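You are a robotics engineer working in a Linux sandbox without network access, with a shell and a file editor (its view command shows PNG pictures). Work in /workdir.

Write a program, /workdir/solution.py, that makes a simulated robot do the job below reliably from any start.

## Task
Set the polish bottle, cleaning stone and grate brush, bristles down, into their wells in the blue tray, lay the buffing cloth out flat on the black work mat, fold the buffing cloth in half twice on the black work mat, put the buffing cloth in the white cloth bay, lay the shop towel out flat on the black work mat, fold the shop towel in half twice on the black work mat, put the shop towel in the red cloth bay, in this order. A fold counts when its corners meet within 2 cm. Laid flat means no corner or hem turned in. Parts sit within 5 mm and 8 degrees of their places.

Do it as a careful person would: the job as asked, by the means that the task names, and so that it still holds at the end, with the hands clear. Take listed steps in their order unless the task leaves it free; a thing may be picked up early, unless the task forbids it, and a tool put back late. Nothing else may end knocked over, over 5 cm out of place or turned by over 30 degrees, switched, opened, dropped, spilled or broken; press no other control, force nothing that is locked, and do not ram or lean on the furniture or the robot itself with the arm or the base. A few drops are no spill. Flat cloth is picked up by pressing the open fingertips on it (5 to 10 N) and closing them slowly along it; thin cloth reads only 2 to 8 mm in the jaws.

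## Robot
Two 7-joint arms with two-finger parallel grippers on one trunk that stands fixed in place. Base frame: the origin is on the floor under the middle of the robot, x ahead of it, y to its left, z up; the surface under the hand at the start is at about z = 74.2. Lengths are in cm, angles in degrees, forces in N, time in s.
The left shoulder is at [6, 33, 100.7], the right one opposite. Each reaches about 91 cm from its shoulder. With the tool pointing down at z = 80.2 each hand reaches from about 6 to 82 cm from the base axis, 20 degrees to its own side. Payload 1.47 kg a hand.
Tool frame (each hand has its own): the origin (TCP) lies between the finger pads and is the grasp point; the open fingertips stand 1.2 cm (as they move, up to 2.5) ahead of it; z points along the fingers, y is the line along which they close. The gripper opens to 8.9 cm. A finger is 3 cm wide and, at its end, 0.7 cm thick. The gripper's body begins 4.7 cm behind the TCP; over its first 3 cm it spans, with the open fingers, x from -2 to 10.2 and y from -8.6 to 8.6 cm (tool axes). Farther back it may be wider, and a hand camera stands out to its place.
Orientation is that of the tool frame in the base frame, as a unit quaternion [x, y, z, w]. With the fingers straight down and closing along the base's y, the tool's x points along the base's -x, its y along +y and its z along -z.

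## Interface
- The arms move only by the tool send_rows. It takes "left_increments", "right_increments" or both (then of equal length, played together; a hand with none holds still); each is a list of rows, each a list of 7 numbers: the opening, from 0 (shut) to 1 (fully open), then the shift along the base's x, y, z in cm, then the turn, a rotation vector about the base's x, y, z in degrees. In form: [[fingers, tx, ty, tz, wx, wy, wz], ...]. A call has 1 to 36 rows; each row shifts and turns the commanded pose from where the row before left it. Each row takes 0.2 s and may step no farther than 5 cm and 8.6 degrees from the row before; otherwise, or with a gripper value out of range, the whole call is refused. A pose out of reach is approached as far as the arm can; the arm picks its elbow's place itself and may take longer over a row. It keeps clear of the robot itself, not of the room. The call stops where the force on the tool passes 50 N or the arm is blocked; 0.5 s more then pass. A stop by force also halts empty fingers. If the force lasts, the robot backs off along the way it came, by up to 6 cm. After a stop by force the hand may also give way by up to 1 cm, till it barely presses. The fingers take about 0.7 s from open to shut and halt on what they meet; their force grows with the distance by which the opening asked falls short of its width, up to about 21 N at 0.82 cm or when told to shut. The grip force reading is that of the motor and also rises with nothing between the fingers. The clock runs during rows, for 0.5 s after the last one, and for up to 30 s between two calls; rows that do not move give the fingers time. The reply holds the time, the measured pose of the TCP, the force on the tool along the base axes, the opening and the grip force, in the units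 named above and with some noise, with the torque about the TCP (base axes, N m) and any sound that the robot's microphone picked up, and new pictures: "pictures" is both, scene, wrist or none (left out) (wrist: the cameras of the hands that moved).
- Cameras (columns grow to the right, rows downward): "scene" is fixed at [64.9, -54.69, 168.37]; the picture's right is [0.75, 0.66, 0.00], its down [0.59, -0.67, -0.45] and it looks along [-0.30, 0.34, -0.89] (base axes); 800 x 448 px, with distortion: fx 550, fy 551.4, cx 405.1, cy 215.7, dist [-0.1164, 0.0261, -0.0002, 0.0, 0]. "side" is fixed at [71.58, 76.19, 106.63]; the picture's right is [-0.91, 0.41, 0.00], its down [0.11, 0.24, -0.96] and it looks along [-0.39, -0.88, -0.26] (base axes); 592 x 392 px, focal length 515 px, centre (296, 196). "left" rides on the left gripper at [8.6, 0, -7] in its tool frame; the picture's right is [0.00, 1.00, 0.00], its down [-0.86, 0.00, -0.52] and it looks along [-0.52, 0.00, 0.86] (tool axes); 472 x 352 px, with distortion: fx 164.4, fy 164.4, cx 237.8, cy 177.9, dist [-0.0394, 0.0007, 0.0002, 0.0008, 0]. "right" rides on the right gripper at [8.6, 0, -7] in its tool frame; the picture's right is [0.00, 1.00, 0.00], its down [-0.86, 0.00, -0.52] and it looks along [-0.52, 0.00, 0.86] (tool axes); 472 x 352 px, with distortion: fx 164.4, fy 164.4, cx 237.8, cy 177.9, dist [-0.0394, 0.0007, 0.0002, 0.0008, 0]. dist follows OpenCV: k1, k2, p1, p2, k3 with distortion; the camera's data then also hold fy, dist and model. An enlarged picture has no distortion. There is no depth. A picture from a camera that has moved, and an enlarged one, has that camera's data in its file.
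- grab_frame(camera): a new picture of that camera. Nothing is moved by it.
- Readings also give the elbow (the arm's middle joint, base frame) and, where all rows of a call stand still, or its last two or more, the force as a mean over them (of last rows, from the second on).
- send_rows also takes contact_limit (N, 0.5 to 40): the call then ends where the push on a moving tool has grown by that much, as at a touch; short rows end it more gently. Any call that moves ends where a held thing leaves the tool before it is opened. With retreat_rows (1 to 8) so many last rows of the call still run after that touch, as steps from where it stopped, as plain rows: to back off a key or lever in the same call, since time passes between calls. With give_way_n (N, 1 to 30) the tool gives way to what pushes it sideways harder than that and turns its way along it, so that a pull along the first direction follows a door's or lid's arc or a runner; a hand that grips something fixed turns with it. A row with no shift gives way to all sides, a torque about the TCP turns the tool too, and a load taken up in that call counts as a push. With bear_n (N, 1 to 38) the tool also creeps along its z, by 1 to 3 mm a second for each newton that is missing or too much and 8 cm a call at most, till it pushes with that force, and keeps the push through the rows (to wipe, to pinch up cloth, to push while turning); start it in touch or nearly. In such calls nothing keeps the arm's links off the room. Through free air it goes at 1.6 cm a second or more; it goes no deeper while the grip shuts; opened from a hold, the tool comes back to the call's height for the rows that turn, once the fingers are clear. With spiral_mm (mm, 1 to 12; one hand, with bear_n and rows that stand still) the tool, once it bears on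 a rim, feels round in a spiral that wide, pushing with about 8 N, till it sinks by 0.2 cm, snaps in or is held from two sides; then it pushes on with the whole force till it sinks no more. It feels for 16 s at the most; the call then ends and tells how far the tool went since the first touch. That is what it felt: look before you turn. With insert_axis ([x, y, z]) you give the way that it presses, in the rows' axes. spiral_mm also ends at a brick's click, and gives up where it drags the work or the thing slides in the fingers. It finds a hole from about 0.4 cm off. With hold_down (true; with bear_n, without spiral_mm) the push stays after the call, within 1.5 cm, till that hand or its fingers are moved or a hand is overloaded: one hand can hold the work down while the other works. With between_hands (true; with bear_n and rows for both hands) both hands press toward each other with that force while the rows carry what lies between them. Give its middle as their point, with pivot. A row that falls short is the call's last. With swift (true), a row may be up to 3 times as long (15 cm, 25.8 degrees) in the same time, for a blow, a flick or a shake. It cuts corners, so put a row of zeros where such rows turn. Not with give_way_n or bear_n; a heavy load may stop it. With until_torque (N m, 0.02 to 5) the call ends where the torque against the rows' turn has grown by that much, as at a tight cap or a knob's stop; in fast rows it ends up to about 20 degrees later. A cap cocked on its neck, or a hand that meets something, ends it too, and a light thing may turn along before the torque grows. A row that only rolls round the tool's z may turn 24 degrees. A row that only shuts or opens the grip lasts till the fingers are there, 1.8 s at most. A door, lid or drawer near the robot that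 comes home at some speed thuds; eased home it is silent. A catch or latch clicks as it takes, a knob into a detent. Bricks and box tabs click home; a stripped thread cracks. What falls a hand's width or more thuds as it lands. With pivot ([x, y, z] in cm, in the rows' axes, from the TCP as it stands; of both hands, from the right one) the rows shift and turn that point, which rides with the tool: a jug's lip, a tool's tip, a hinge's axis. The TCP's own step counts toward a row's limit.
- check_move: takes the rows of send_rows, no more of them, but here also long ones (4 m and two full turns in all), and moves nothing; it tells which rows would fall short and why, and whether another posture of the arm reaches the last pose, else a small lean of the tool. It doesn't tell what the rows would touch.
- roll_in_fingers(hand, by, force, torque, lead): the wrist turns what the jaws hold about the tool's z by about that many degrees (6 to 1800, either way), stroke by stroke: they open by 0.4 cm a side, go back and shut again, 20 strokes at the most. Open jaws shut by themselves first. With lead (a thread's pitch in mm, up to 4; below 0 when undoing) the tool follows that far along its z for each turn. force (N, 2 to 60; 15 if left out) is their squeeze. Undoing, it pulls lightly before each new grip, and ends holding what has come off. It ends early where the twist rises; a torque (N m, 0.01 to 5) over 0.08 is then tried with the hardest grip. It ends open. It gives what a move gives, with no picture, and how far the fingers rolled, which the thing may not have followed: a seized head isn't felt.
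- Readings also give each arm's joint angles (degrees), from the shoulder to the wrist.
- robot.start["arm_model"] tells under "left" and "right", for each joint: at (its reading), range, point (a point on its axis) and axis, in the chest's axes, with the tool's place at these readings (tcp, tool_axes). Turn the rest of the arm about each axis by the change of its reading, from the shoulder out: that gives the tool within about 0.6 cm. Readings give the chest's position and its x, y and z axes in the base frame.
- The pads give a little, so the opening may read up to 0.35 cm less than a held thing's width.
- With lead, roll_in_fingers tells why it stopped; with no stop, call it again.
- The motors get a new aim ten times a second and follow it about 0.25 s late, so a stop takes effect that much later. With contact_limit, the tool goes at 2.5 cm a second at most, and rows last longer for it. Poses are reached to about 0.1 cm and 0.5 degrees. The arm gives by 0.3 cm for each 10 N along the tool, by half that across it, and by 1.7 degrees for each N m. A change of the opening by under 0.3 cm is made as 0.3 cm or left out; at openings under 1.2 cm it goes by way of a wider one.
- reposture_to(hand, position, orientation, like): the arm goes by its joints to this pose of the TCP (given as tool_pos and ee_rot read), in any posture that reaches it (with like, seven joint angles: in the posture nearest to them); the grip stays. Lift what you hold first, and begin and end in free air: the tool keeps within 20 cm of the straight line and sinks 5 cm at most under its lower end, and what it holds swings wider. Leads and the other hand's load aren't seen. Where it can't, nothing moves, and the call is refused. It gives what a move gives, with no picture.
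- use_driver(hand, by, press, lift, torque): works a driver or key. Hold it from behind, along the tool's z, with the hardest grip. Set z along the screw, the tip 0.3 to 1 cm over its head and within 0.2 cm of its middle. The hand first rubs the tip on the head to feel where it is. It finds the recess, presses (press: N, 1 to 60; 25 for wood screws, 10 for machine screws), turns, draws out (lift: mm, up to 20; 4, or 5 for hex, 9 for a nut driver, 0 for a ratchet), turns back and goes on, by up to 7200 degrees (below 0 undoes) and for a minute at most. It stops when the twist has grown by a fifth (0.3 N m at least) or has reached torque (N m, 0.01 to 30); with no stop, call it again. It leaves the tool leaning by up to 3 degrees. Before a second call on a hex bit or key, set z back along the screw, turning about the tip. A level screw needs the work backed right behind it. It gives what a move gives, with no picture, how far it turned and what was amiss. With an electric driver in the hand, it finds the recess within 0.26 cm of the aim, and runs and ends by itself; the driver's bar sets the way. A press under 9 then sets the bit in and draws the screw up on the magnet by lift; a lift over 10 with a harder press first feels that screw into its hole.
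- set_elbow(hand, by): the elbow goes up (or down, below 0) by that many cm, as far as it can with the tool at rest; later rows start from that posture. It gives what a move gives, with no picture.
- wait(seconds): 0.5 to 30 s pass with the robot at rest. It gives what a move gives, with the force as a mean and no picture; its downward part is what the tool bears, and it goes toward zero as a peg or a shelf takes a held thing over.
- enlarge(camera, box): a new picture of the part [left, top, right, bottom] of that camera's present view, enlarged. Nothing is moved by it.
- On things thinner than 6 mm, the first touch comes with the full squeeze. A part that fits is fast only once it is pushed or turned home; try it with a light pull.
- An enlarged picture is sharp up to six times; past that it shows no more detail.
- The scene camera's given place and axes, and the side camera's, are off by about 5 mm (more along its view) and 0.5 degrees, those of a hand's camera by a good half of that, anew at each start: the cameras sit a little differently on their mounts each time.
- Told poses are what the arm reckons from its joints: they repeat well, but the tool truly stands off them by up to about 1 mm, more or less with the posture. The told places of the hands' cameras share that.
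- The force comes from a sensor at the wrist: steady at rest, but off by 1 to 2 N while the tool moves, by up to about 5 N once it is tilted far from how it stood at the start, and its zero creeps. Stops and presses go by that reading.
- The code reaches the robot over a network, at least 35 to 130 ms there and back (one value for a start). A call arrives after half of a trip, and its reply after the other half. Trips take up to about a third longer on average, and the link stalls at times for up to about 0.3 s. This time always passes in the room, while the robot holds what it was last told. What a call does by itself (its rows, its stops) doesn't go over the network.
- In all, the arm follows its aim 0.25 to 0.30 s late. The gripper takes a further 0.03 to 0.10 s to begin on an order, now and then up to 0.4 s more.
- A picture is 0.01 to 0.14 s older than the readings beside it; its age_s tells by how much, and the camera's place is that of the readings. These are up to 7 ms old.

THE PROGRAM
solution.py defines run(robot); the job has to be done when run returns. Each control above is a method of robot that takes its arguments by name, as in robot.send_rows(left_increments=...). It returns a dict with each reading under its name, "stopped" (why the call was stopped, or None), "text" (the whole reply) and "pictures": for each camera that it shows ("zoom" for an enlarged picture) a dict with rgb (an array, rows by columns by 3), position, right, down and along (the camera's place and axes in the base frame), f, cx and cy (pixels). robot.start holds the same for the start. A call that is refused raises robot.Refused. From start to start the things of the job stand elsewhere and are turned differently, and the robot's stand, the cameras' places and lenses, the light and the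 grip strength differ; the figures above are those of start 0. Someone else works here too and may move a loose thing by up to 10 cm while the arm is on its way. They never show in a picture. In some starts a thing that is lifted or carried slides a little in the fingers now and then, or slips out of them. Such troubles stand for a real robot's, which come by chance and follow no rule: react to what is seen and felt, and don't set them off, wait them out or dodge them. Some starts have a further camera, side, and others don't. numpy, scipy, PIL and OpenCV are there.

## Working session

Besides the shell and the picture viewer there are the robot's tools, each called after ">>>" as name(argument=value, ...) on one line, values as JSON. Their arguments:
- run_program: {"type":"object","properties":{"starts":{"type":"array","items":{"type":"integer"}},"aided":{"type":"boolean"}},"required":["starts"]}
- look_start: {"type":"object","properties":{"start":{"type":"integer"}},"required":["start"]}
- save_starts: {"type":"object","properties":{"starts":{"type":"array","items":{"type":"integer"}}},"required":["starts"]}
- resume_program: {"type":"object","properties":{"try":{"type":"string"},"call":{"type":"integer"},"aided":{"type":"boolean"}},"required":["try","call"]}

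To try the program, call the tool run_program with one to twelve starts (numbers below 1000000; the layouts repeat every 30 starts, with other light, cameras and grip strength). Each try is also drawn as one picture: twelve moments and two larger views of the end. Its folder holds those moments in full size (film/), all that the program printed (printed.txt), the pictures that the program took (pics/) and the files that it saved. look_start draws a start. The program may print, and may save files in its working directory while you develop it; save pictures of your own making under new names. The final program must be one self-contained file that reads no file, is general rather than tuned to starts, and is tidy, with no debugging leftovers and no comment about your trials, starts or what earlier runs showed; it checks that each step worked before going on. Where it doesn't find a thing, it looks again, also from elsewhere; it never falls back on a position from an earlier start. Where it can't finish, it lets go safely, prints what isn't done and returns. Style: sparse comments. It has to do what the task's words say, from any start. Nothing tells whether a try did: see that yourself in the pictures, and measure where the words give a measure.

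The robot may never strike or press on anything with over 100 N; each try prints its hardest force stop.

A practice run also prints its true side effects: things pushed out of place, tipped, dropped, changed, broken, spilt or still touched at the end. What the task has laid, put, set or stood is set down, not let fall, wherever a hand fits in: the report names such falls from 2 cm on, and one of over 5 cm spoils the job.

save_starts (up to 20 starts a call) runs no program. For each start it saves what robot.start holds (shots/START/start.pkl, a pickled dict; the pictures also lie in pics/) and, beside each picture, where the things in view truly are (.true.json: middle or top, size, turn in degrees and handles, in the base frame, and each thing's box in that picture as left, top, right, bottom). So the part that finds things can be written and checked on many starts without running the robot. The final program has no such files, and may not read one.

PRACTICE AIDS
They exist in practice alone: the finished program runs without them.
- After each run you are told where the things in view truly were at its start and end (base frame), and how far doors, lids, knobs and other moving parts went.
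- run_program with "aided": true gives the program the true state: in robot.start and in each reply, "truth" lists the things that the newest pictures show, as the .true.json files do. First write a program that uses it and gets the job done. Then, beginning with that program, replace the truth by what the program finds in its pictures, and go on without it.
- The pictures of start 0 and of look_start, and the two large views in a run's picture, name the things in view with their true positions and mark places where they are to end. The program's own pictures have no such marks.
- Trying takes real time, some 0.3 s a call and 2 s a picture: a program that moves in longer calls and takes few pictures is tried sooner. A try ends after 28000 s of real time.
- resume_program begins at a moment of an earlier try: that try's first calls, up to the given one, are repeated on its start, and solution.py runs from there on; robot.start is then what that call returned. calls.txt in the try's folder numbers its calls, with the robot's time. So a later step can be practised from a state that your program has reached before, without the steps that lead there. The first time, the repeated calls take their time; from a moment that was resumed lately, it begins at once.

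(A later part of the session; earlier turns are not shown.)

```bash
cd /workdir; cat src/p2_things.py src/p4_parts.py src/p5_sheets.py
```

```text
class Part:
    """A part's own frame lies in its middle, x along its length, z up when it stands as it should."""

    def __init__(self, name, size, well, model, tint, grip_height):
        self.name, self.size, self.well, self.model = name, vec(size), vec(well), model
        self.tint, self.grip_height = tint, grip_height

    def resting(self, xy, angle, lie, floor=MAT):
        axes = turn(0, 0, angle) @ turn(LIES[lie])
        return Pose(vec(xy, floor + np.abs(axes[2]) @ self.size / 2), axes)


LIES = {'upright': (0, 0, 0), 'side': (90, 0, 0), 'end': (0, 90, 0), 'back': (180, 0, 0)}
BOTTLE = Part('polish bottle', (3.8, 3.8, 11.9), (-12.78, 9.58), Model([
    layers((circle(1.15), 4.25), (circle(1.15), 5.95)),
    layers((circle(1.75), -5.95), (circle(1.9), -5.7), (circle(1.9), 2.7), (circle(1.7), 3.5), (circle(1.1), 4.2))]), 'blue', 7.6)
STONE = Part('cleaning stone', (7.1, 3.1, 4.2), (-4.08, 9.58), Model(faces=box_faces(7.05, 3.05, 4.2)), 'grey', 4.2)
BRUSH = Part('grate brush', (14.1, 2.9, 3.8), (9.42, 9.58), Model([
    layers((rectangle(14.1, 2.2), -.3), (rectangle(14.1, 2.9), .1), (rectangle(14.1, 2.9), 1.5), (rectangle(14.1, 2.2), 1.9))]), 'tan', 4.2)
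PARTS = (BOTTLE, STONE, BRUSH)
WELL_RIMS = [circle(1.97, BOTTLE.well, 24), rectangle(7.27, 3.3, STONE.well), rectangle(14.3, 3.1, BRUSH.well)]
WELLS = Model(rings=[layers((rim, 0)) for rim in WELL_RIMS])
TRAY_RIM = rectangle(36.4, 25.2)
TRAY_HULL = layers((TRAY_RIM, TABLE - STRIP), (TRAY_RIM, 0), (rectangle(36.4, 18.8, (0, -3.2)), TRAY_TOP - STRIP))
MAT_RIM = rectangle(36, 33.6)
WORK_MAT = Model(rings=[layers((MAT_RIM, 0))], spacing=1)
WHITE_BAY, RED_BAY, BAY_SIZE = vec(-9, -3.2), vec(9, -3.2), vec(17.6, 18)


def figures(part):
    """For each way a part can lie: its height above the floor, edges and colours as seen from above, and the turns to try."""
    half, whole = np.arange(0, 180, 7.5), np.arange(0, 360, 7.5)
    if part is BOTTLE:
        cap = rectangle(1.3, 1.6, (5.1, 0))
        return {'upright': (11.9, [circle(1.15, sides=6)], [(circle(.8), 'blue')], [0]),
                'end': (2.2, [rectangle(9.6, 3.9, (-1.15, 0))], [(cap, 'blue'), (rectangle(1, 1.6, (3.1, 0)), 'white')], whole)}
    if part is STONE:
        return {lie: (z, [rectangle(a, b)], [(rectangle(a - 1.4, b - 1.4), 'grey')], half)
                for lie, (a, b, z) in {'upright': (7.1, 3.1, 4.2), 'side': (7.1, 4.2, 3.1), 'end': (4.2, 3.1, 7.1)}.items()}
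    block = rectangle(14.1, 2.2, (0, -.8))
    return {'upright': (3.6, [rectangle(14.1, 2.9)], [(rectangle(13, 2), 'tan')], half),
            'side': (2.6, [block], [(rectangle(13, 1.4, (0, -.8)), 'tan')], whole),
            'back': (2, [rectangle(14.1, 2.9)], [(rectangle(13, 2.9), 'tan')], half),
            'end': (14.1, [rectangle(2.2, 2.9, (.8, 0))], [(rectangle(1.6, 2.2, (.8, 0)), 'tan')], whole)}


# ---------------------------------------------------------------- the tray and the parts

NUDGES = .15 * np.array([(0, 0), (1, 0), (-1, 0), (0, 1), (0, -1), (2, 0), (-2, 0), (1, 1), (-1, -1), (1, -1), (-1, 1), (0, 2), (0, -2)])


class Bench(Body):
    def __init__(self, robot):
        super().__init__(robot)
        self.tray = self.mat = None
        self.seated, self.loose = [], {}

    def in_tray(self, xy, z=STRIP):
        return vec(self.tray.apply(vec(xy, 0))[:2], z)

    def park(self, hand):
        place = vec(42, 38, 98) if hand == 'left' else vec(58, self.tray.place[1] + 3, 94)
        self.fly({hand: (place, SIDE[hand] * 180)})

    def survey(self):
        """Finds the tray and the mat, and from the tray's wells the true place of the right hand's camera."""
        here = self.place('right')
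        self.move({'left': [dict(to=vec(42, 38, 100), width=FULL_WIDTH)],
                   'right': [dict(to=vec(max(here[0], 46), max(here[1], -20), 102), width=FULL_WIDTH)]})
        for hand in HANDS:
            self.raise_elbow(hand)
        for spot in (None, (48, -16), (56, -12), (44, -22)):
            views = self.overview(spot, (-90,), 102) if spot else [self.look('right')]
            guesses = self.tray_guesses(views)
            if guesses and self.calibrate_right(guesses[0], views):
                break
        else:
            raise Trouble('the tray is not clearly seen')
        around = self.in_tray((0, 31))[:2]
        for yaw in (-90, -230, -150):
            views = self.overview(around, (yaw,))
            xy, angle, _ = search(views, Grid(around - 36, around + 36, .4), MAT, [MAT_RIM], [], np.arange(-9, 10, 3), 1)[0]
            self.mat, met = fit(views, WORK_MAT, Pose(vec(xy, MAT), turn(0, 0, angle)), reaches=(1.5, .7, .3))
            if met > .35:
                self.loose = {part: self.candidates(part, views)[0][1] for part in PARTS}
                return views
        raise Trouble('the mat is not clearly seen')

    def calibrate_right(self, guess, views):
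        self.tray, mount, fits = guess, self.mounts['right'], []
        for yaw in sorted((-255, -180, -90), key=lambda a: abs(a - self.yaw('right'))):
            self.fly({'right': (self.in_tray((3, 9.5), 96) if yaw == -180 else self.in_tray((2, 11), 92), yaw)})
            views = views + [self.look('right')]
        for guess in self.tray_guesses(views):
            for shift in (0, 1.2, -1.2):
                mount.offset = np.zeros(6)
                fits.append((*fit(views, WELLS, guess.moved(vec(shift, np.zeros(5))), reaches=(.9, .6, .4, .25, .15), mount=mount), mount.offset))
        self.tray, met, offset = max(fits, key=lambda f: f[1], default=(guess, 0, 0))
        mount.offset = offset if met > .65 else np.zeros(6)
        return met > .65

    def tray_guesses(self, views):
        """Likely poses of the tray, sought round its red bay."""
        grid = Grid((10, -75), (95, 10), .25)
        red = np.any([seen & (colour('red', rgb) > .5) for rgb, seen in (view.plan(grid, MAT) for view in views)], axis=0)
        count, _, stats, centres = cv2.connectedComponentsWithStats(np.uint8(red))
        if count < 2 or stats[1:, 4].max() * grid.cell ** 2 < 50:
            return []
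        around = grid.low + centres[1 + stats[1:, 4].argmax()][::-1] * grid.cell - RED_BAY
        patches = [(rectangle(34, 5.5, (0, 9.6)), 'blue'), (rectangle(15, 15, RED_BAY), 'red')]
        found = search(views, Grid(around - 30, around + 30, .25), STRIP + .2, [TRAY_RIM], patches, np.arange(-21, 22, 3))
        return [Pose(vec(xy, STRIP), turn(0, 0, angle)) for xy, angle, _ in found]

    def overview(self, centre, yaws, height=103):
        views = []
        for yaw in yaws:
            self.fly({'right': (vec(max(centre[0] + 4, 47), centre[1], height), yaw)})
            views.append(self.look('right'))
        return views

    def refit_tray(self, busy=None):
        """Follows the tray, which may have been shifted, by its outline and by the wells that are surely empty."""
        model = Model([TRAY_HULL], [ring for ring, part in zip(WELLS.rings, PARTS) if part not in self.seated + [busy]], spacing=.5)
        self.make_way('right')
        for rise in (0, 5):
            views = []
            for xy, z, yaw in (((4, 6), 96, -90), ((4, 11), 94, -180)):
                self.fly({'right': (self.in_tray(vec(xy) + rise, z + rise), yaw)})
                views.append(self.look('right'))
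            fits = [fit(views, model, pose, reaches=(1, .6, .4, .25, .15)) for pose in [self.tray] + self.tray_guesses(views)]
            tray, met = max(fits, key=lambda f: f[1])
            if met > .5:
                self.tray = tray if np.abs(tray.apply(TRAY_HULL) - self.tray.apply(TRAY_HULL)).max() > .2 else self.tray
                return views
        raise Trouble('the tray is not clearly seen')

    def candidates(self, part, views):
        """Ways the part may be lying, the likeliest first."""
        grid, found = Grid(self.mat.place[:2] - (26, 46), self.mat.place[:2] + (36, 34), .25), []
        for lie, (z, rings, patches, angles) in figures(part).items():
            for xy, angle, score in search(views, grid, MAT + z, rings, patches, angles):
                pose, met = fit(views, part.model, part.resting(xy, angle, lie))
                found.append((met * score * (1 if lie == 'upright' else .9), pose, lie))
        return sorted(found, key=lambda f: -f[0])

    def grip_yaw(self, hand, part, pose, lie):
        """The yaw for a grip across the part from above that best clears the bottle in its well."""
        if part is BOTTLE and lie == 'upright':
            return wrist_yaw(hand, pose.place, 180)
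        length = max(pose.axes.T * part.size[:, None], key=lambda a: norm(a[:2]))
        options = {wrist_yaw(hand, pose.place, bearing(length) + a) for a in (0, 180)}

        def cost(yaw):
            x, y, _ = (self.in_tray(BOTTLE.well) - pose.place) @ tool_axes(yaw)
            gap = max(-x - 4, x - 11.5, abs(y) - 7.5) if BOTTLE in self.seated else 9
            return abs(yaw - SIDE[hand] * 180) + 200 * max(4 - gap, 0)
        return min(options, key=cost)

    def hand_for(self, place):
        spare = {h: spare_reach(h, place) for h in HANDS}
        return 'left' if spare['right'] < min(.5, spare['left'] - 2) else 'right'

    def approach(self, part, pose, lie):
        """Hovers over the supposed part, at last closely, and returns the hand and the pose seen from there, or None."""
        hand = self.hand_for(pose.place)
        self.make_way(hand)
        top, views = 2 * pose.place[2] - MAT, []
        for height in (max(top + 6, 91), top + 5):
            self.fly({hand: (vec(pose.place[:2], height), self.grip_yaw(hand, part, pose, lie))}, min(height, 91))
            views.append(self.look(hand))
            if self.tray_gap(pose.place) < 1:
                pose, met = fit(views, part.model, pose, vec(3, 3, 2, 8, 8, 30), (1.2, .7, .4, .25, .15), floor=STRIP + .3)
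            else:
                pose, met = fit(views[-1:], part.model, pose)
            if met < .55:
                return None
            if top + 5 > 90:
                break
        return hand, pose

    def make_way(self, hand):
        other = HANDS[hand == 'left']
        if SIDE[other] * (self.place(other)[1] - (34 if other == 'left' else self.tray.place[1] + 6)) < 0:
            self.park(other)
        if hand == 'left':
            self.calibrate_left()

    def calibrate_left(self):
        mount, views = self.mounts['left'], []
        if mount.offset.any():
            return
        for yaw, z in ((180, 103), (270, 98)):
            self.fly({'left': (vec(self.mat.place[:2] + (0, 8), z), yaw)})
            views.append(self.look('left'))
        fit(views, WORK_MAT, self.mat, HELD_STILL, (1.2, .8, .5, .3), mount)

    def locate(self, part, views):
        """Finds the part, starting from these views, and ends with a hand hovering over it."""
        mat = self.mat.place[:2]
        spots = [(mat, (-90, -230)), (mat + (12, 0), (-180,)), (mat + (0, -22), (-180, -90), 96), (mat + (0, 14), (-90,))]
        for spot in [None] + spots:
            if spot:
                self.make_way('right')
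                views = self.overview(*spot)
            for _ in range(3):
                found = self.candidates(part, views) if views else []
                if not found or found[0][0] < .15:
                    break
                seen = self.approach(part, *found[0][1:])
                if seen:
                    return seen + found[0][2:]
                hand = self.hand_for(found[0][1].place)
                self.fly({hand: (vec(self.place(hand)[:2], 98), self.yaw(hand))})
                views = [self.look(hand)]
        raise Trouble(f'the {part.name} is not to be found')

    def take(self, hand, place, yaw, width, lean=(0, 0)):
        back = -tool_axes(yaw, lean)[:, 2]
        clear = np.clip(self.place(hand)[2] - place[2] - .5, 3, 7)
        over = dict(to=place + back * clear, yaw=yaw, lean=lean, width=min(width + 2.2, FULL_WIDTH), rows=2)
        self.go(hand, *([dict(over, z=self.place(hand)[2])] if norm(lean) > 3 else []), over)
        if self.go(hand, dict(to=place), contact_limit=6):
            raise Trouble('the fingers met something on the way down')
        self.go(hand, dict(width=0, rows=4), dict(rows=2))
        self.check_hold(hand, width)

    def check_hold(self, hand, width):
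        if abs(self.opening(hand) - width + .05) > .4:
            raise Trouble('the part is not in the fingers')

    def set_down(self, hand, height):
        """Lowers what the hand holds till it rests, as it should at this height of the TCP, and lets go."""
        for limit in (3, 4, 6):
            self.go(hand, dict(z=height - 1.2), contact_limit=limit, may_empty=True)
            if self.place(hand)[2] < height + 1 or self.opening(hand) < 1.5:
                break
        self.let_go(hand)

    def let_go(self, hand):
        self.go(hand, dict(width=min(self.opening(hand) + 1.2, FULL_WIDTH), rows=2), dict(rows=2), may_empty=True)
        self.go(hand, dict(by=-5 * self.axes(hand)[:, 2]))

    def clearance(self, part, start, end):
        """How far the way from start to end keeps from the other loose parts."""
        gaps = [99]
        for other, pose in self.loose.items():
            if other is not part and other not in self.seated:
                length = max(pose.axes.T * other.size[:, None], key=lambda a: norm(a[:2]))[:2]
                spine = pose.place[:2] + np.linspace(-.4, .4, 5)[:, None] * length
                gaps.append(np.linalg.norm(np.linspace(start[:2], end[:2], 30)[:, None] - spine, axis=-1).min() - 1.9)
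        return min(gaps)

    def free_spot(self, part):
        spots = [vec(x, self.mat.place[1] + y) for x in np.arange(44, min(self.mat.place[0] + 13, 59), 2) for y in range(-6, 11, 2)]
        return max(spots, key=lambda s: min(self.clearance(part, s - (12, 4), s + (7, 2)), 9) - abs(s[0] - 49) / 4 - abs(s[1] + 2) / 8)

    def insert(self, part, pose):
        hand, width = 'right', part.size[1]
        place = vec(pose.place[:2], pose.place[2] - part.size[2] / 2 + part.grip_height)
        self.take(hand, place, self.grip_yaw(hand, part, pose, 'upright'), width)
        upright = dict(yaw=bearing(self.tray.axes[:, 0]) - 180, lean=(0, 0))
        off_centre = (place - self.place(hand)) @ self.axes(hand)[:, 0]
        well = self.in_tray(part.well - (off_centre, 0), part.grip_height + STRIP + 2.6)
        beside = self.in_tray(part.well + (0, 7 + part.size[0] / 5), well[2])
        is_clear = self.clearance(part, place, beside) > part.size[0] / 2 + 1.5 and self.tray_gap(place) > part.size[0] / 2
        high = part.grip_height + MAT + 4.9
        self.go(hand, dict(z=high - 2.4 * is_clear), step=2)
        self.check_hold(hand, width)
        self.go(hand, dict(upright, to=beside, z=high - 2.4 * is_clear), dict(to=beside, rows=2), dict(to=well), dict(rows=2), step=2.2)
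        self.check_hold(hand, width)
        if not self.sink(hand, well, upright, part.grip_height):
            self.go(hand, dict(z=high + 2), dict(to=beside, z=high + 2), dict(to=vec(self.free_spot(part), high)), step=2.2)
            self.set_down(hand, part.grip_height + MAT)
            raise Trouble('the part did not sink into its well')
        self.let_go(hand)

    def sink(self, hand, well, upright, grip_height):
        """Lowers the held part into its well, trying a little to each side where it meets the rim."""
        rim, home = grip_height + STRIP, grip_height + WELL_FLOOR
        if self.go(hand, dict(upright, to=well, z=rim + .5, rows=5), contact_limit=3):
            return False
        for nudge in NUDGES:
            spot = well + self.tray.axes @ vec(nudge, 0)
            self.go(hand, dict(z=rim + .4), dict(upright, to=spot, z=rim + .4, rows=2))
            self.go(hand, dict(upright, to=spot, z=home - .8, rows=12), contact_limit=3)
            if self.place(hand)[2] < rim - .6:
                if self.place(hand)[2] > home + .25:
                    self.go(hand, dict(rows=5), bear_n=6)
                return True
        return False

    def tray_gap(self, place):
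        return (np.abs((place - self.tray.place) @ self.tray.axes)[:2] - TRAY_RIM[0]).max()

    def is_seated(self, part):
        views = self.refit_tray(part)
        home = part.resting(self.in_tray(part.well)[:2], bearing(self.tray.axes[:, 0]), 'upright', WELL_FLOOR)
        pose, met = fit(views, part.model, home, vec(1, 1, 1, 3, 3, 3), (.5, .3, .2, .15), floor=STRIP + .3)
        log('seat', pose.place - home.place, met, Rotation.from_matrix(pose.axes @ home.axes.T).as_rotvec(degrees=True))
        top = views[0].sample(views[0].project(pose.apply(layers((circle(.6), part.size[2] / 2))))[0][None])
        is_home = norm(pose.place - home.place) < (.95 if part is BOTTLE else .42) and pose.axes[2, 2] > .99
        return met > .6 and is_home and colour(part.tint, top).mean() > .5

    def shift(self, hand, part, pose, lie, spin):
        """Carries the part, as it lies, to a free spot and turns it there."""
        yaw = self.grip_yaw(hand, part, pose, lie)
        spot = self.free_spot(part)
        yaw = min((yaw, wrist_yaw(hand, pose.place, yaw + 180)), key=lambda a: abs(a + spin - wrist_yaw(hand, spot, 180)))
        tall = np.abs(pose.axes[2]) @ part.size
        grip = max(min(tall * .62, tall - 2), tall - 4, 2.8)
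        place = vec(pose.place[:2], pose.place[2] - tall / 2 + grip)
        lean = reaching_lean(hand, place)
        width = np.abs(tool_axes(yaw)[:, 1] @ pose.axes) @ part.size if part is not BOTTLE else part.size[1]
        self.fly({hand: (vec(place[:2], max(place[2] + 7, 88)), yaw)}, 88)
        self.take(hand, place, yaw, width, lean)
        along = toward(yaw + spin) * (lean @ toward(yaw))
        high = max(place[2] + 1, grip + MAT + 4.9)
        self.go(hand, dict(z=high, lean=reaching_lean(hand, vec(place[:2], high))), dict(to=vec(spot, high), yaw=wrist_yaw(hand, spot, yaw + spin), lean=along), step=2.2)
        self.check_hold(hand, width)
        self.set_down(hand, grip + MAT)

    def rearrange(self, hand, part, pose, lie):
        """One step toward having the part upright within the right hand's reach: a shift, or a quarter tumble."""
        if lie == 'upright':
            return self.shift(hand, part, pose, lie, 0)
        rising = 2 if abs(pose.axes[2, 2]) < .5 and (part is not BRUSH or lie == 'end') else 0
        tall, wide = np.abs(pose.axes[2]) @ part.size, part.size[rising]
        leans = vec(62, -28) if tall < wide else vec(-28, 62)
        out = unit(pose.place[:2] - SHOULDER['right'])
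        up = pose.axes[:, rising]
        if (part is STONE or rising == 0) and up[:2] @ out * leans[0] > 0:
            up = -up
        spin = wrap(bearing(-out * leans[0]) - bearing(up))
        if abs(spin) > 25 or norm(self.free_spot(part) - pose.place[:2]) > 5 or pose.place[2] - tall / 2 > MAT + .5:
            return self.shift(hand, part, pose, lie, spin)
        out = -unit(up[:2]) * np.sign(leans[0])
        first, last = max(tall / 2, 2.7), max(wide / 2, 2.7)
        place = pose.place + (first - tall / 2) * UP + (last - wide / 2) * up
        yaw = wrist_yaw('right', place, bearing(out) + 180)
        width = np.abs(np.cross(up, UP) @ pose.axes) @ part.size if part is not BOTTLE else part.size[1]
        self.take('right', place, yaw, width, out * leans[0])
        self.go('right', dict(z=MAT + np.hypot(first, last) + 1.2), dict(lean=out * leans[1]), step=2, spin=6)
        self.check_hold('right', width)
        self.set_down('right', last + MAT)

    def back_off(self):
        """Sets down whatever a hand still holds and lifts both hands clear."""
        for hand in HANDS * 2:
            try:
                if self.width[hand] < .1 and self.opening(hand) > 1.5:
                    self.set_down(hand, MAT + 3)
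                here = vec(self.place(hand)[:2], max(self.place(hand)[2], 96))
                if self.width[hand] < FULL_WIDTH or self.place(hand)[2] < 95:
                    self.go(hand, dict(z=max(self.place(hand)[2], 86), width=max(self.width[hand], 3)),
                            dict(to=here, lean=reaching_lean(hand, here)), dict(width=FULL_WIDTH))
            except Trouble as trouble:
                print(f'While backing off: {trouble}')

    def stow(self, part, views):
        for attempt in range(12):
            try:
                hand, pose, lie = self.locate(part, views)
                self.loose[part] = pose
                if lie == 'upright' and norm((pose.place - self.in_tray(part.well))[:2]) < 1 and self.is_seated(part):
                    break
                if lie != 'upright' or hand != 'right' or spare_reach(hand, pose.place) < .5 or self.tray_gap(pose.place) < 1:
                    self.rearrange(hand, part, pose, lie)
                    self.back_off()
                else:
                    self.insert(part, pose)
                    if self.is_seated(part):
                        break
            except Trouble as trouble:
                print(f'{part.name}: {trouble}')
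                self.back_off()
                self.refit_tray(part)
            views = [self.look('right')]
        else:
            raise Trouble(f'the {part.name} is not in its well')
        self.seated.append(part)



# ---------------------------------------------------------------- cloths as seen

CLOTH = 27.8
NEAR_RIGHT, FAR_RIGHT, FAR_LEFT, NEAR_LEFT = range(4)
LONG_BITE, SHORT_BITE = 3.4, 1.7


class Cloth:
    """Two layers are pinched with a long bite where the edge lies flat, with a short one where it curls up."""

    def __init__(self, name, tint, bay, bites):
        self.name, self.tint, self.bay, self.bites = name, tint, bay, bites


CLOTHS = (Cloth('buffing cloth', 'yellow', WHITE_BAY, (LONG_BITE, SHORT_BITE)), Cloth('shop towel', 'green', RED_BAY, (SHORT_BITE, LONG_BITE)))


def leftward(v):
    return vec(-v[1], v[0])


class Sheet:
    """A cloth's outline from above. Side k runs counter-clockwise from corner k to the next."""

    def __init__(self, rim, views, is_whole):
        self.rim, self.views, self.is_whole = rim, views, is_whole
        self.area = cv2.contourArea(np.float32(rim))
        box = cv2.boxPoints(cv2.minAreaRect(np.float32(rim)))
        self.centre = vec(box.mean(0))
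        tips = sorted(box, key=lambda p: (bearing(p - self.centre) + 180) % 360)
        for k in list(range(4)) * 3:
            tips[k] = rim[(rim @ leftward(tips[k - 1] - tips[(k + 1) % 4])).argmax()]
        self.tips = np.roll(tips, -np.argmin(np.sum(tips, 1)), 0)
        self.outs = np.array([-leftward(unit(self.tips[(k + 1) % 4] - self.tips[k])) for k in range(4)])
        self.corners = np.array([self.full_corner(k) for k in range(4)])
        self.sides = np.linalg.norm(np.roll(self.corners, -1, 0) - self.corners, axis=1)
        self.gaps = np.array([np.linalg.norm(rim - corner, axis=1).min() for corner in self.corners])

    def full_corner(self, k):
        """Where the corner would be if none of it were turned in."""
        near, outs = self.rim[np.linalg.norm(self.rim - self.tips[k], axis=1) < 5], self.outs[[k - 1, k]]
        return np.linalg.lstsq(outs, (near @ outs.T).max(0), rcond=.05)[0]

    def edge(self, place, out):
        """The outermost point of the cloth in front of a finger at this place."""
        ahead = self.rim[np.abs((self.rim - place) @ leftward(out)) < 1.2]
        return place + out * ((ahead - place) @ out).max() if len(ahead) else place

    def mirror(self, point, side):
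        """Where a point comes to lie when it is folded over a crease along this side."""
        out, first, second = self.outs[side], self.corners[side], self.corners[(side + 1) % 4]
        marks = np.array([self.edge(place, out) - first for place in np.linspace(first, second, 13)[2:-2]])
        slope, offset = np.polyfit(marks @ leftward(out), marks @ out, 1)
        normal = unit(out - leftward(out) * slope)
        return point - 2 * normal * ((point - first - out * offset) @ normal)

    def measures(self, depth, width, play):
        """Whether it is a rectangle so deep, away from the robot, and so wide."""
        return np.abs(self.sides - (depth, width, depth, width)).max() < play and self.gaps.max() < play + .3


def find_sheet(cloth, views, grid, z):
    shown, weights = np.zeros(grid.shape), np.zeros(grid.shape)
    for view in views:
        rgb, seen = view.plan(grid, z)
        weight = seen / (((grid.xy - view.place[:2]) ** 2).sum(-1) + (view.place[2] - z) ** 2) ** 3
        shown, weights = shown + weight * colour(cloth.tint, rgb), weights + weight
    mask = cv2.morphologyEx(np.uint8(shown > .6 * weights), cv2.MORPH_CLOSE, np.ones((5, 5)))
    contours = cv2.findContours(mask, cv2.RETR_EXTERNAL, cv2.CHAIN_APPROX_NONE)[0]
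    rim = max(contours, key=cv2.contourArea, default=None)
    if rim is None or cv2.contourArea(rim) * grid.cell ** 2 < 20:
        return None
    columns, rows = rim[:, 0].T
    is_whole = cv2.erode(np.uint8(weights > 0), np.ones((5, 5)))[rows, columns].all()
    return Sheet(grid.xy[rows, columns], views, is_whole)
```

```bash
cd /workdir; cat dev/dbg.py dev/cl.py dev/rr.sh dev/res.sh dev/lg.sh dev/ms.sh dev/pk.py; du -sh runs; df -h /workdir | tail -1
```

```text
import pickle, time, traceback
np.set_printoptions(precision=2, suppress=True, linewidth=200)
_print = print
LOG = open('log.txt', 'w', buffering=1)
TRUTH = {}
CALLS = [0]
def log(*a): _print(*a, file=LOG)
SAID = []
def print(*a):
    log('PRINT', *a); SAID.append(1)
    if len(SAID) < 4: _print(*[str(x)[:110] for x in a])
    if len(SAID) > MOST[0]: raise SystemExit
MOST = [6]
def short(x):
    if isinstance(x, Pose): return f'<{x.place} {bearing(x.axes[:, 0]):.0f}>'
    if isinstance(x, (list, tuple)): return '(' + ' '.join(short(v) for v in x[:5]) + ')'
    if isinstance(x, dict): return '{' + ' '.join(f'{k}:{short(v)}' for k, v in x.items()) + '}'
    if isinstance(x, float): return f'{x:.2f}'
    if isinstance(x, np.ndarray): return str(x).replace('\n', '') if x.size < 13 else f'arr{x.shape}'
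    if isinstance(x, Sheet): return f'[area {x.area:.0f} corners {x.corners.round(1).tolist()} sides {x.sides} gaps {x.gaps}]'
    if isinstance(x, Grip): return f'[{x.edge} yaw {x.yaw:.0f}]'
    if callable(x): return ''
    if hasattr(x, 'name'): return x.name
    if isinstance(x, (View, Model, Grid, Mount)) or hasattr(x, 'robot'): return ''
    return str(x)
class Spy:
    def __init__(s, robot): s._r = robot; s.start = robot.start; s.Refused = robot.Refused; s.last = robot.start; s.note(robot.start)
    def note(s, r):
        if 'left_tool_pos' in r: s.last = r
        for t in r.get('truth') or []: TRUTH[t['name']] = t
    def __getattr__(s, name):
        def f(**k):
            CALLS[0] += 1; r = getattr(s._r, name)(**k); s.note(r)
            if name in ('send_rows', 'set_elbow', 'reposture_to'):
                hs = [h for h in HANDS if h + '_increments' in k or k.get('hand') == h]
                odd = [l[:200] for l in r['text'].split('\n') if any(w in l for w in ('out of reach', 'leant', 'sound', 'heard', 'spiral', 'felt'))]
                log(f'   #{CALLS[0]} t{r["time_s"]}', name[:4], {a: b for a, b in k.items() if 'incr' not in a} or '', *[f'{h[0]} {vec(r[h + "_tool_pos"])} F{r[h + "_ft_force"]} op {r[h + "_opening"]} gf {r[h + "_gripper_force"]} ey {r[h + "_elbow"][1]:.0f} j7 {r[h + "_joint angles"][6]:.0f} J{np.round(r[h + "_joint angles"][:5]).astype(int).tolist()}' for h in hs], (r['stopped'] or '')[15:75], *odd)
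            elif name == 'check_move': log(f'   #{CALLS[0]} check', r['text'][:200].replace('\n', ' '))
            elif name in ('grab_frame', 'enlarge'):
                p = list(r['pictures'].values())[0]; cam = k['camera']
                pickle.dump(dict(p, truth=r.get('truth'), hand=cam, offset=BENCH[0].mounts[cam].offset if cam in HANDS else None, white=BENCH[0].mounts[cam].white if cam in HANDS else None, pose={a: b for a, b in s.last.items() if a not in ('pictures', 'truth', 'arm_model')}), open(f'v{CALLS[0]:03d}.pkl', 'wb'))
                log(f'   #{CALLS[0]} {"look" if name == "grab_frame" else "zoom"} {cam}')
                for t in r.get('truth') or []:
                    if 'own_corners' in t and t['name'] == WATCH[0]:
                        c = np.array(t['own_corners']); D = lambda *p: vec([np.linalg.norm(c[i] - c[j]) for i, j in p]).round(1)
                        line = f"      true {str(c.round(1).tolist()).replace(' ', '')} d {D((0, 1), (1, 2), (2, 3), (3, 0), (0, 2), (1, 3))} open {t['lies_open']} top {t['top_z']}"
                        if line != getattr(s, 'line', 0): log(line)
                        s.line = line
                    elif t['name'] == WATCH[0]: log('      true', t['centre'], 'yaw', t['yaw'], 'tilt', t['tilt'])
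            return r
        return f
BENCH = [None]; WATCH = [None]
def traced(owner, name):
    g = getattr(owner, name) if owner else globals()[name]
    def f(*a, **k):
        if owner:
            BENCH[0] = a[0]
            for x in a[1:2]:
                if hasattr(x, 'name'): WATCH[0] = x.name
            log(name, short(a[1:]))
        out = g(*a, **k)
        if out is not None: log(' ->', name, short(out))
        return out
    setattr(owner, name, f) if owner else globals().__setitem__(name, f)
def trace(owner, *names):
    for n in names:
        if owner is None or hasattr(owner, n): traced(owner, n)
trace(Bench, 'survey', 'calibrate_right', 'candidates', 'approach', 'locate', 'insert', 'is_seated', 'back_off', 'stow', 'rearrange', 'shift', 'refit_tray', 'free_spot', 'calibrate_left')
trace(None, 'fit')
trace(Folder, 'inspect', 'aim', 'pinch', 'tighten', 'fetch', 'spread', 'first_fold', 'second_fold', 'put_away', 'smooth', 'lay_out', 'pack', 'unfold', 'adjust', 'drop_cloth')
def state(b): log('STATE', CALLS[0], repr(dict(tray=(b.tray.place.tolist(), bearing(b.tray.axes[:, 0])), mat=(b.mat.place.tolist(), bearing(b.mat.axes[:, 0])), mounts={h: (m.offset.tolist(), m.white.tolist()) for h, m in b.mounts.items()})))
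def restore(robot, S):
    b = Folder(Spy(robot)); BENCH[0] = b; b.seated = list(PARTS)
    b.tray, b.mat = (Pose(S[k][0], turn(0, 0, S[k][1])) for k in ('tray', 'mat'))
    for h, (o, w) in S['mounts'].items(): b.mounts[h].offset, b.mounts[h].white = vec(o), np.float32(w)
    b.last_seen = b.work_spot(); state(b); return b
def zoom(b, h, box=(100, 60, 372, 260)): b.robot.enlarge(camera=h, box=list(box))
CAMS = {}
def peek(b, X, rad=9, cam='side'):
    if cam not in CAMS: CAMS[cam] = b.robot.grab_frame(camera=cam)['pictures'][cam]
    p = CAMS[cam]; H, W = p['rgb'].shape[:2]
    d = vec(X) - p['position']; z = d @ p['along']; u = p['cx'] + p['f'] * (d @ p['right']) / z; v = p['cy'] + p['f'] * (d @ p['down']) / z; w = p['f'] * rad / z
    b.robot.enlarge(camera=cam, box=[int(max(0, u - w)), int(max(0, v - w * .6)), int(min(W, u + w)), int(min(H, v + w * .6))])
def true(cloth): return np.array(TRUTH[cloth.name]['own_corners'])
def tr(b, tag='', h='right'): log('TAG', tag); b.robot.grab_frame(camera=h)
def pats(b, ways, layers, hover=2.5):
    touch = MAT + finger_reach(0) + .1 * layers - .05
    b.move({h: [dict(z=max(b.place(h)[2], 82), width=0), dict(to=vec(w[0][0][0], 82), yaw=w[0][1], lean=(0, 0))] for h, w in ways.items()})
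    b.move({h: [s for pts, yaw in w for s in [dict(to=vec(pts[0], touch + hover), yaw=yaw, rows=2)] + [dict(to=vec(p, touch + (.35 if k < len(pts) - 1 else 0)), rows=4) for k, p in enumerate(pts)] + [dict(rows=2), dict(z=touch + hover, rows=2)]] + [dict(z=84)] for h, w in ways.items()}, may_empty=True)
def tag(b, cloth, what):
    c = true(cloth); t = TRUTH[cloth.name]; D = lambda *p: vec([np.linalg.norm(c[i] - c[j]) for i, j in p]).round(1)
    log('RESULT', cloth.tint, what, '#%d' % CALLS[0], 'open', t['lies_open'], 'top', t['top_z'], str(c.round(1).tolist()).replace(' ', ''), D((0, 1), (1, 2), (2, 3), (3, 0), (0, 2), (1, 3)))
def rel(b, cloth, what, axis=None):
    tr(b); c = true(cloth); d = c[1:] - c[0]; P = np.linalg.norm(c[:, None] - c, axis=-1).max(); H = np.linalg.norm((c[:, None] - c)[..., :2], axis=-1).max()
    log('RESULT', cloth.tint, what, '#%d' % CALLS[0], 'hand', b.place('right').round(1), 'op', b.opening('right'), 'c0', c[0].round(1), 'rel', str(d.round(1).tolist()).replace(' ', ''), f'max {P:.1f} xy {H:.1f}')
def HOOK(b, what): pass
exec(open('/workdir/dev/rf.py').read())
def closes(runs, tint=None, what=None):
    for d in sorted(sum((glob.glob(f'/workdir/runs/{r}_*') for r in runs), [])):
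        for l in open(d + '/log.txt'):
            m = re.match(r'CLOSE (\w+) (\w+) (\w+) (\d+) (\[[^]]*\]) (\[\[.*?\]\]) (\[\[.*?\]\])', l)
            if m and tint in (None, m[1]) and (what is None or m[2] in what):
                n = int(m[4]); p = pickle.load(open(f'{d}/v{n:03d}.pkl', 'rb')); w, q = view(d, n - 1)
                mt = Mount(); mt.offset, mt.white = p['offset'], p['white']; cloth = [c for c in CLOTHS if c.tint == m[1]][0]
                c = np.array([t for t in q['truth'] if t['name'] == cloth.name][0]['own_corners'])
                yield dict(name=f'{d[14:17]}_{d.split("start")[1]} {m[2]} {m[3][0]}', cloth=cloth, what=m[2], hand=m[3], view=View(p, mt), wide=w, true=c, spot=vec(eval(m[5])), outs=np.array(eval(m[6])), corners=np.array(eval(m[7])))
def sheet_of(ims, cols):
    ims = ims + [ims[0] * 0] * (-len(ims) % cols)
    cv2.imwrite('/workdir/view/m.png', np.vstack([np.hstack(ims[i:i + cols]) for i in range(0, len(ims), cols)]))
if __name__ == '__main__' and len(sys.argv) > 3:
    ims = []
    for s in closes(sys.argv[1].split(','), sys.argv[2], sys.argv[3].split(',')):
        v = s['view']; im = np.uint8(np.clip(v.rgb * 190 / np.percentile(v.rgb, 97), 0, 255))[:, :, ::-1].copy()
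        for k, uv in enumerate(v.project(s['true'])[0]): cv2.circle(im, tuple(int(x) for x in uv), 5, [(255, 0, 0), (0, 0, 255), (255, 0, 255), (255, 255, 0)][k], 1)
        im = cv2.resize(im[20:330, 70:402], (300, 280), interpolation=cv2.INTER_AREA); cv2.putText(im, s['name'], (4, 14), 0, .5, (0, 255, 255), 1); ims.append(im)
    sheet_of(ims, int(sys.argv[4]) if len(sys.argv) > 4 else 4)
# compact per-stage results
cd /workdir; sh dev/res.sh $1 | grep -v "seen\| spread #\| flat #\|tospread\|tofetch\|variant\|misses" | sed -E 's/c0 \[[^]]*\] //; s/ rel//; s/ hook (right|left|land|scooped) op ([0-9.]+) ([0-9.]+) gf.*/\1 \2\/\3/; s/ behind/b/' | awk '/^(right|left|land|scooped|b )/ {printf "%s ", $0; next} {print}' | sed -E 's/right ([0-9.]+)\/[0-9.]+ /R\1 /; s/left [0-9.]+\/([0-9.]+) /L\1 /; s/land [0-9.\/]+ //; s/scooped ([0-9.]+)\/[0-9.]+ /S\1 /; s/b ([0-9.]+) [0-9]+ /b\1 /' | cut -c1-${2:-140}
# usage: res.sh runnumber [pattern] -> stage results of each start
for d in /workdir/runs/$1_*; do echo "== $(basename $d)"; grep -h "^RESULT\|^PRINT\|Trouble:\|Error" $d/log.txt | grep "${2:-.}" | sed -E 's/^RESULT //; s/ +/ /g; s/\[ /[/; s/open //; s/top //; s/yellow/Y/; s/green/G/' | cut -c1-170; done
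# usage: lg.sh run [from-pattern] -> the cloth part of a log, shortened
awk -v p="${2:-STATE}" '$0 ~ p {f=1} f' /workdir/runs/$1/log.txt | grep -v "^  File\|^    [a-z~^]\|^Traceback" | sed -E 's/ ey [-0-9]+ j7 [-0-9]+ J\[[^]]*\]//g; s/^STATE ([0-9]+).*/STATE \1/; s/ send / /; s/ +/ /g; s/\[ /[/g; s/, /,/g' | cut -c1-${3:-210}
# usage: ms.sh "runs" body.py -> solution.py that resumes with the state whose hands stand where the robot's do
cd /workdir; python3 dev/states.py $1 > /tmp/S.py
cat >> /tmp/S.py <<'F'
class Flat: pass
def run(robot):
    at = vec(robot.start['left_tool_pos'], robot.start['right_tool_pos']); S = min(STATES, key=lambda s: norm(vec(s['at']) - at))
    b = restore(robot, S); log('RESTORED', S['stage'], norm(vec(S['at']) - at)); flat = Flat(); flat.corners = np.array(S['flat'] or [])
    if S['seen']: b.last_seen = np.mean(S['seen'], 0)
    try: body(b, CLOTHS[S['cloth']], flat)
    except Exception: print(traceback.format_exc()[-100:]); log(traceback.format_exc())
F
sh dev/mk.sh /tmp/S.py $2
import sys; sys.path.insert(0,'/workdir/dev')
from geo import *
# usage: pk.py cols width files...
cols, w = int(sys.argv[1]), int(sys.argv[2]); ims = []
for f in sys.argv[3:]:
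    im = load(f)['rgb'][:, :, ::-1]; im = cv2.resize(im, (w, int(im.shape[0] * w / im.shape[1])), interpolation=cv2.INTER_CUBIC if w > im.shape[1] else cv2.INTER_AREA)
    cv2.putText(im, '/'.join(f.split('/')[-2:])[4:-4], (4, 14), 0, .5, (0, 255, 255), 1); ims.append(im)
h = max(i.shape[0] for i in ims); ims = [np.vstack([i, np.zeros((h - i.shape[0], w, 3), np.uint8)]) for i in ims]
ims += [np.zeros((h, w, 3), np.uint8)] * (-len(ims) % cols)
cv2.imwrite('/workdir/view/m.png', np.vstack([np.hstack(ims[i:i + cols]) for i in range(0, len(ims), cols)]))
3.8G	runs
/dev/vda        252G  5.4G   76G   7% /
```

```bash
cd /workdir; sh dev/rr.sh 097 150; cat dev/rf.py | head -30
```

```text
== 097_start0
Y fold1 #126 [-1.9,1.0,1.0] [0.5,0.9,1.2] max 2.4
R0.26 b0.0 L0.26 Y fold2 #160 [[3.4,-0.5,1.6],[1.2,0.6,0.0],[-0.2,0.4,0.9]] max 3.8 xy 3.7
S0.26 Y bay #180 [[1.3,5.7,1.4],[-1.9,3.6,0.0],[-1.8,2.0,1.2]] max 6.0 xy 5.8
Y square #189 [[0.2,5.0,1.5],[-3.1,3.0,0.0],[-2.1,1.6,0.8]] max 5.2 xy 5.0
G fold1 #249 [-0.4,0.0,1.2] [-0.4,-0.2,1.1] max 1.3
R0.35 b0.0 L0.16 PRINT shop towel: there is no room for both hands on the cloth
PRINT shop towel: there is no room for both hands on the cloth
PRINT shop towel: there is no room for both hands on the cloth
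PRINT shop towel: there is no room for both hands on the cloth
PRINT shop towel: there is no room for both hands on the cloth
PRINT shop towel: there is no room for both hands on the cloth
== 097_start1
PRINT grate brush: stopped in row 15 (right hand): the held thing left the tool; the commanded pose is now the measured one
PRINT grate brush: stopped in row 3 (right hand): the held thing left the tool; the commanded pose is now the measured one
Y fold1 #150 [0.0,0.2,1.2] [0.5,-0.3,1.2] max 1.3
R0.35 b0.0 L0.62 Y fold2 #183 [[0.5,-0.2,1.4],[0.2,0.7,1.2],[0.2,-0.5,0.2]] max 1.6 xy 1.2
S0.31 Y bay #205 [[2.1,2.4,1.3],[0.8,2.5,1.3],[0.4,1.6,1.4]] max 3.4 xy 3.2
Y square #214 [[0.7,1.6,1.4],[0.3,2.4,1.0],[0.2,1.0,0.5]] max 2.6 xy 2.4
G fold1 #315 [-0.6,0.6,1.3] [0.5,0.4,1.1] max 1.6
R0.31 b0.0 L0.27 G fold2 #346 [[-0.3,-0.5,0.5],[-0.8,0.1,0.0],[0.5,0.2,0.4]] max 1.4 xy 1.3
S0.43 G bay #364 [[-2.4,-0.6,0.6],[-0.7,-1.0,0.4],[-0.1,-1.0,0.2]] max 2.5 xy 2.5
G square #373 [[-0.6,0.6,0.5],[1.0,0.2,0.7],[1.0,-0.4,0.6]] max 1.9 xy 1.9
== 097_start10
Y fold1 #124 [-0.1,0.1,1.2] [0.5,-0.2,1.2] max 1.3
R0.4 b0.0 L0.68 Y fold2 #157 [[0.4,-2.1,1.5],[-0.4,-0.5,1.2],[0.5,-0.1,0.3]] max 2.6 xy 2.1
S0.29 Y bay #176 [[3.6,1.7,1.5],[1.6,1.4,1.4],[0.8,0.6,0.6]] max 4.3 xy 4.0
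Y square #185 [[1.7,1.3,1.3],[0.5,0.9,1.2],[0.3,0.4,0.3]] max 2.5 xy 2.1
G fold1 #245 [-0.2,0.3,1.4] [-0.1,0.6,1.2] max 1.4
R1.08 b0.0 L0.29 G fold2 #278 [[8.5,-11.2,2.7],[-0.1,0.1,1.2],[-0.4,0.4,0.4]] max 14.8 xy 14.6
S0.48 G bay #295 [[-12.6,-8.9,2.5],[-0.3,-1.7,1.3],[0.3,-0.8,1.0]] max 15.6 xy 15.4
G square #304 [[-11.2,-8.6,2.2],[0.9,-0.7,1.9],[1.1,-0.7,1.7]] max 14.6 xy 14.6
== 097_start13
Y fold1 #130 [-0.5,0.3,1.2] [0.1,-0.3,1.1] max 1.3
R0.36 b0.0 L0.2 Y fold2 #162 [[0.6,-0.3,1.4],[-0.6,0.0,1.0],[0.0,-0.3,0.1]] max 1.6 xy 1.2
S0.33 Y bay #180 [[2.3,1.9,1.3],[0.6,1.9,1.4],[0.3,1.5,1.1]] max 3.3 xy 3.0
Y square #189 [[0.4,0.8,1.4],[-0.7,1.0,1.5],[-0.4,0.9,0.4]] max 1.9 xy 1.2
G fold1 #286 [-1.0,0.6,1.2] [0.4,0.5,1.2] max 1.7
R0.4 b0.0 L0.26 G fold2 #319 [[0.4,0.2,0.6],[-0.5,0.7,0.1],[0.1,0.2,0.1]] max 1.1 xy 1.0
S0.4 G bay #338 [[-1.9,-1.2,0.6],[0.2,-1.2,0.4],[0.1,-0.2,0.7]] max 2.3 xy 2.2
G square #347 [[-0.2,-0.1,0.7],[1.0,-0.4,0.3],[0.6,0.1,0.3]] max 1.3 xy 1.2
== 097_start14
Y fold1 #121 [0.0,0.5,1.3] [0.0,0.1,1.1] max 1.4
R0.4 b0.0 L0.2 Y fold2 #152 [[0.2,-0.4,1.2],[-0.1,0.1,0.9],[0.1,-0.6,0.1]] max 1.3 xy 0.7
S0.33 Y bay #173 [[2.4,1.5,0.9],[0.7,1.9,1.1],[0.2,1.3,0.5]] max 3.0 xy 2.8
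Y square #182 [[0.3,0.4,1.1],[-1.0,1.1,1.1],[-1.1,0.9,0.3]] max 1.8 xy 1.5
G fold1 #246 [-0.4,-0.1,1.0] [-0.1,0.1,1.2] max 1.2
R0.33 b0.0 L0.23 G fold2 #279 [[0.4,-0.1,0.6],[0.1,0.8,0.0],[-0.3,-0.1,0.1]] max 1.1 xy 1.0
S0.36 G bay #299 [[-2.2,-1.2,0.6],[0.2,-1.2,0.4],[0.2,-0.4,0.7]] max 2.6 xy 2.5
G square #309 [[-0.4,-0.1,0.6],[1.1,-0.6,0.3],[0.6,-0.1,0.3]] max 1.6 xy 1.6
== 097_start16
PRINT cleaning stone: stopped in row 8 (right hand): the held thing left the tool; the commanded pose is now the measured one
Y fold1 #138 [-0.6,0.5,1.2] [0.4,-0.3,1.1] max 1.4
R0.4 b0.0 L0.21 Y fold2 #169 [[-0.4,-0.5,1.6],[-0.5,0.3,0.8],[0.1,-0.6,0.1]] max 1.7 xy 1.1
S0.36 Y bay #189 [[2.6,1.3,1.2],[1.1,1.9,0.9],[0.6,1.1,0.4]] max 3.1 xy 2.9
Y square #198 [[0.5,0.2,1.2],[-0.7,0.8,1.0],[-0.1,1.0,0.0]] max 1.6 xy 1.3
G fold1 #272 [-0.6,0.0,1.2] [-0.5,-0.1,1.1] max 1.3
R0.84 b0.0 L0.29 G fold2 #303 [[0.6,-1.1,0.7],[-0.8,0.2,0.3],[-0.7,-0.4,0.2]] max 2.0 xy 1.9
S0.44 G bay #321 [[-2.5,-1.4,0.6],[-0.5,-0.7,0.3],[-0.2,-0.1,0.3]] max 2.9 xy 2.9
G square #330 [[-0.8,0.1,0.9],[1.0,0.1,0.4],[1.1,0.5,0.3]] max 2.0 xy 1.9
== 097_start19
Y fold1 #123 [-0.2,0.3,1.2] [0.3,-0.2,1.2] max 1.3
R0.41 b0.0 L0.2 Y fold2 #155 [[0.2,-0.1,1.5],[-0.4,0.7,0.8],[0.1,-0.4,0.1]] max 1.5 xy 1.2
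S0.41 Y bay #174 [[2.7,0.3,1.4],[1.4,0.0,1.2],[0.5,1.5,0.5]] max 3.1 xy 2.7
Y square #183 [[1.0,-0.7,1.3],[0.5,-0.4,0.8],[0.1,1.4,0.3]] max 2.5 xy 2.3
G fold1 #275 [-0.6,0.4,1.4] [0.0,0.2,1.1] max 1.6
R0.99 b0.0 L0.28 G fold2 #307 [[0.9,-2.0,0.8],[-0.5,0.5,0.7],[-0.2,-0.1,0.5]] max 2.9 xy 2.9
S0.36 G bay #325 [[-4.7,-0.9,0.7],[-1.3,-0.5,0.8],[-1.2,0.4,0.9]] max 4.8 xy 4.8
G square #334 [[-3.0,0.3,0.5],[0.2,0.6,1.6],[0.2,0.8,1.1]] max 3.4 xy 3.2
== 097_start26
PRINT cleaning stone: stopped in row 10 (right hand): the held thing left the tool; the commanded pose is now the measured one
Y fold1 #145 [-0.4,0.3,1.2] [0.5,-0.3,1.2] max 1.3
R0.35 b0.0 L0.38 Y fold2 #180 [[-0.3,-0.2,1.5],[-0.4,1.3,0.8],[0.0,-0.6,0.1]] max 2.1 xy 1.9
S0.91 Y bay #199 [[2.5,-0.6,1.1],[0.6,0.0,0.7],[0.3,3.2,0.3]] max 4.5 xy 4.4
PRINT buffing cloth: stopped in row 5 (right hand): the arm was blocked (forearm on something outside); the commanded pose is now the measured one
PRINT buffing cloth: stopped in row 2 (right hand): the arm was blocked; the commanded pose is now the measured one
PRINT buffing cloth: stopped in row 3 (right hand): the arm was blocked (forearm on something outside); the commanded pose is now the measured one
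Y square #212 [[0.6,-1.7,1.0],[-0.5,-0.8,1.3],[-0.5,2.8,0.7]] max 4.6 xy 4.6
G fold1 #273 [-0.7,0.2,1.2] [0.0,0.2,1.1] max 1.4
R1.08 b0.0 L0.28 G fold2 #304 [[9.8,-10.7,2.7],[-0.6,0.0,0.9],[-0.1,0.0,0.3]] max 15.0 xy 14.9
S0.63 G bay #322 [[-12.9,-9.7,2.2],[-1.5,-0.4,0.8],[-0.8,0.2,0.2]] max 16.3 xy 16.1
G square #331 [[-11.3,-9.3,2.4],[0.6,0.5,1.2],[1.1,0.9,0.4]] max 16.2 xy 16.1
== 097_start3
PRINT grate brush: the fingers met something on the way down
Y fold1 #159 [-0.2,0.2,1.2] [0.1,-0.3,1.1] max 1.2
R0.36 b0.0 L0.24 Y fold2 #190 [[0.2,-2.9,1.6],[-0.3,0.2,1.0],[-0.1,-0.6,0.1]] max 3.3 xy 3.1
S0.32 Y bay #207 [[3.5,1.8,1.7],[1.0,1.4,1.5],[0.3,0.8,0.6]] max 4.3 xy 3.9
Y square #216 [[1.1,0.6,1.6],[-0.1,0.4,1.5],[-0.1,0.6,0.2]] max 2.0 xy 1.3
G fold1 #284 [-0.5,0.2,1.3] [-0.1,0.1,1.1] max 1.4
R1.08 b0.0 L0.28 G fold2 #319 [[10.5,-10.4,3.5],[0.1,0.4,0.9],[-0.4,-0.1,0.5]] max 15.3 xy 15.0
S0.48 G bay #336 [[-11.8,-10.4,2.3],[-0.3,-1.9,0.8],[0.0,-0.8,0.9]] max 15.9 xy 15.7
G square #345 [[-10.1,-10.2,1.8],[1.4,-0.9,1.2],[1.4,0.0,0.2]] max 15.5 xy 15.4
== 097_start4
Y fold1 #125 [-0.2,0.7,1.4] [-0.1,0.2,1.2] max 1.6
R0.32 b0.0 L0.21 Y fold2 #163 [[0.8,-3.7,1.9],[-0.4,-1.1,0.5],[-1.1,-1.3,0.8]] max 4.2 xy 3.8
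S1.12 PRINT buffing cloth: the cloth is not where it was
PRINT buffing cloth: a hand fell short of its place
PRINT buffing cloth: a hand fell short of its place
PRINT buffing cloth: a hand fell short of its place
PRINT buffing cloth: a hand fell short of its place
PRINT buffing cloth: a hand fell short of its place
== 097_start8
Y fold1 #134 [-0.2,0.3,1.2] [0.4,-0.1,1.1] max 1.3
R0.39 b0.0 L0.75 Y fold2 #170 [[0.3,-0.6,1.5],[-0.1,-0.1,0.9],[0.4,-0.3,0.1]] max 1.6 xy 0.7
S0.39 Y bay #189 [[2.3,1.4,1.0],[1.0,1.6,0.9],[0.4,1.5,0.2]] max 2.9 xy 2.7
Y square #198 [[0.8,0.6,1.1],[0.3,1.0,0.9],[-0.2,1.1,0.3]] max 1.5 xy 1.1
G fold1 #256 [-0.8,0.2,1.3] [0.0,0.8,1.1] max 1.5
R1.09 b0.0 L0.31 G fold2 #288 [[1.2,-0.8,0.6],[-0.5,0.5,0.4],[-0.6,0.5,0.3]] max 2.2 xy 2.2
S0.47 G bay #305 [[-2.8,-1.0,0.6],[-0.6,-0.1,0.5],[-0.1,0.2,0.6]] max 3.0 xy 3.0
G square #314 [[-1.0,0.4,0.6],[0.8,0.8,0.5],[0.9,0.8,0.4]] max 2.0 xy 1.9
== 097_start9
Y fold1 #119 [-0.1,0.1,1.2] [0.1,-0.2,1.2] max 1.2
R0.39 b0.0 L0.21 Y fold2 #152 [[-0.4,-0.7,1.4],[-0.5,0.0,1.1],[0.1,-0.4,0.2]] max 1.6 xy 0.8
S0.36 Y bay #169 [[2.2,1.7,1.3],[1.0,1.9,1.4],[0.3,1.2,0.5]] max 3.1 xy 2.8
Y square #178 [[0.8,0.6,1.3],[0.2,1.4,1.4],[-0.1,1.0,0.4]] max 2.0 xy 1.4
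G fold1 #250 [-0.1,-0.1,1.1] [-0.3,0.1,1.1] max 1.1
R0.88 b0.0 L0.31 G fold2 #281 [[0.3,-1.0,0.6],[-0.4,0.5,0.2],[-0.5,-0.1,0.1]] max 1.7 xy 1.7
S0.44 G bay #298 [[-2.5,-1.9,0.6],[-0.7,-1.3,0.5],[-0.5,-0.3,0.6]] max 3.2 xy 3.1
G square #307 [[-0.7,-0.2,0.7],[1.2,-0.3,0.4],[1.3,0.5,0.4]] max 2.1 xy 2.1
import sys, re, glob, pickle, ast
exec(''.join(open(f).read() for f in sorted(glob.glob('/workdir/src/p[0-8]*.py'))))
np.set_printoptions(precision=1, suppress=True, linewidth=200)
def view(d, n):
    p = pickle.load(open(f'{d}/v{n:03d}.pkl', 'rb')); m = Mount(); m.offset, m.white = p['offset'], p['white']
    return View(p, m, p['pose'][p['hand'] + '_opening']), p
def sheet_at(d, n, cloth, count=2):
    vs = [view(d, k) for k in range(n - count + 1, n + 1)]
    c = np.array([t for _, p in vs for t in p['truth'] if t['name'] == cloth.name][-1]['own_corners'])
    a = c[:, :2].mean(0)
    return find_sheet(cloth, [v for v, _ in vs], Grid(a - 30, a + 30, .15), MAT + .1), c
def stages(d):
    out = {}
    for l in open(d + '/log.txt'):
        m = re.match(r'RESULT (yellow|green) (\w+) #(\d+)', l)
        if m: out[m[1], m[2]] = int(m[3])
    return out
```

```bash
cd /workdir; python3 dev/cl.py 097 yellow bay,square 5
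```

```text
(no output)
```

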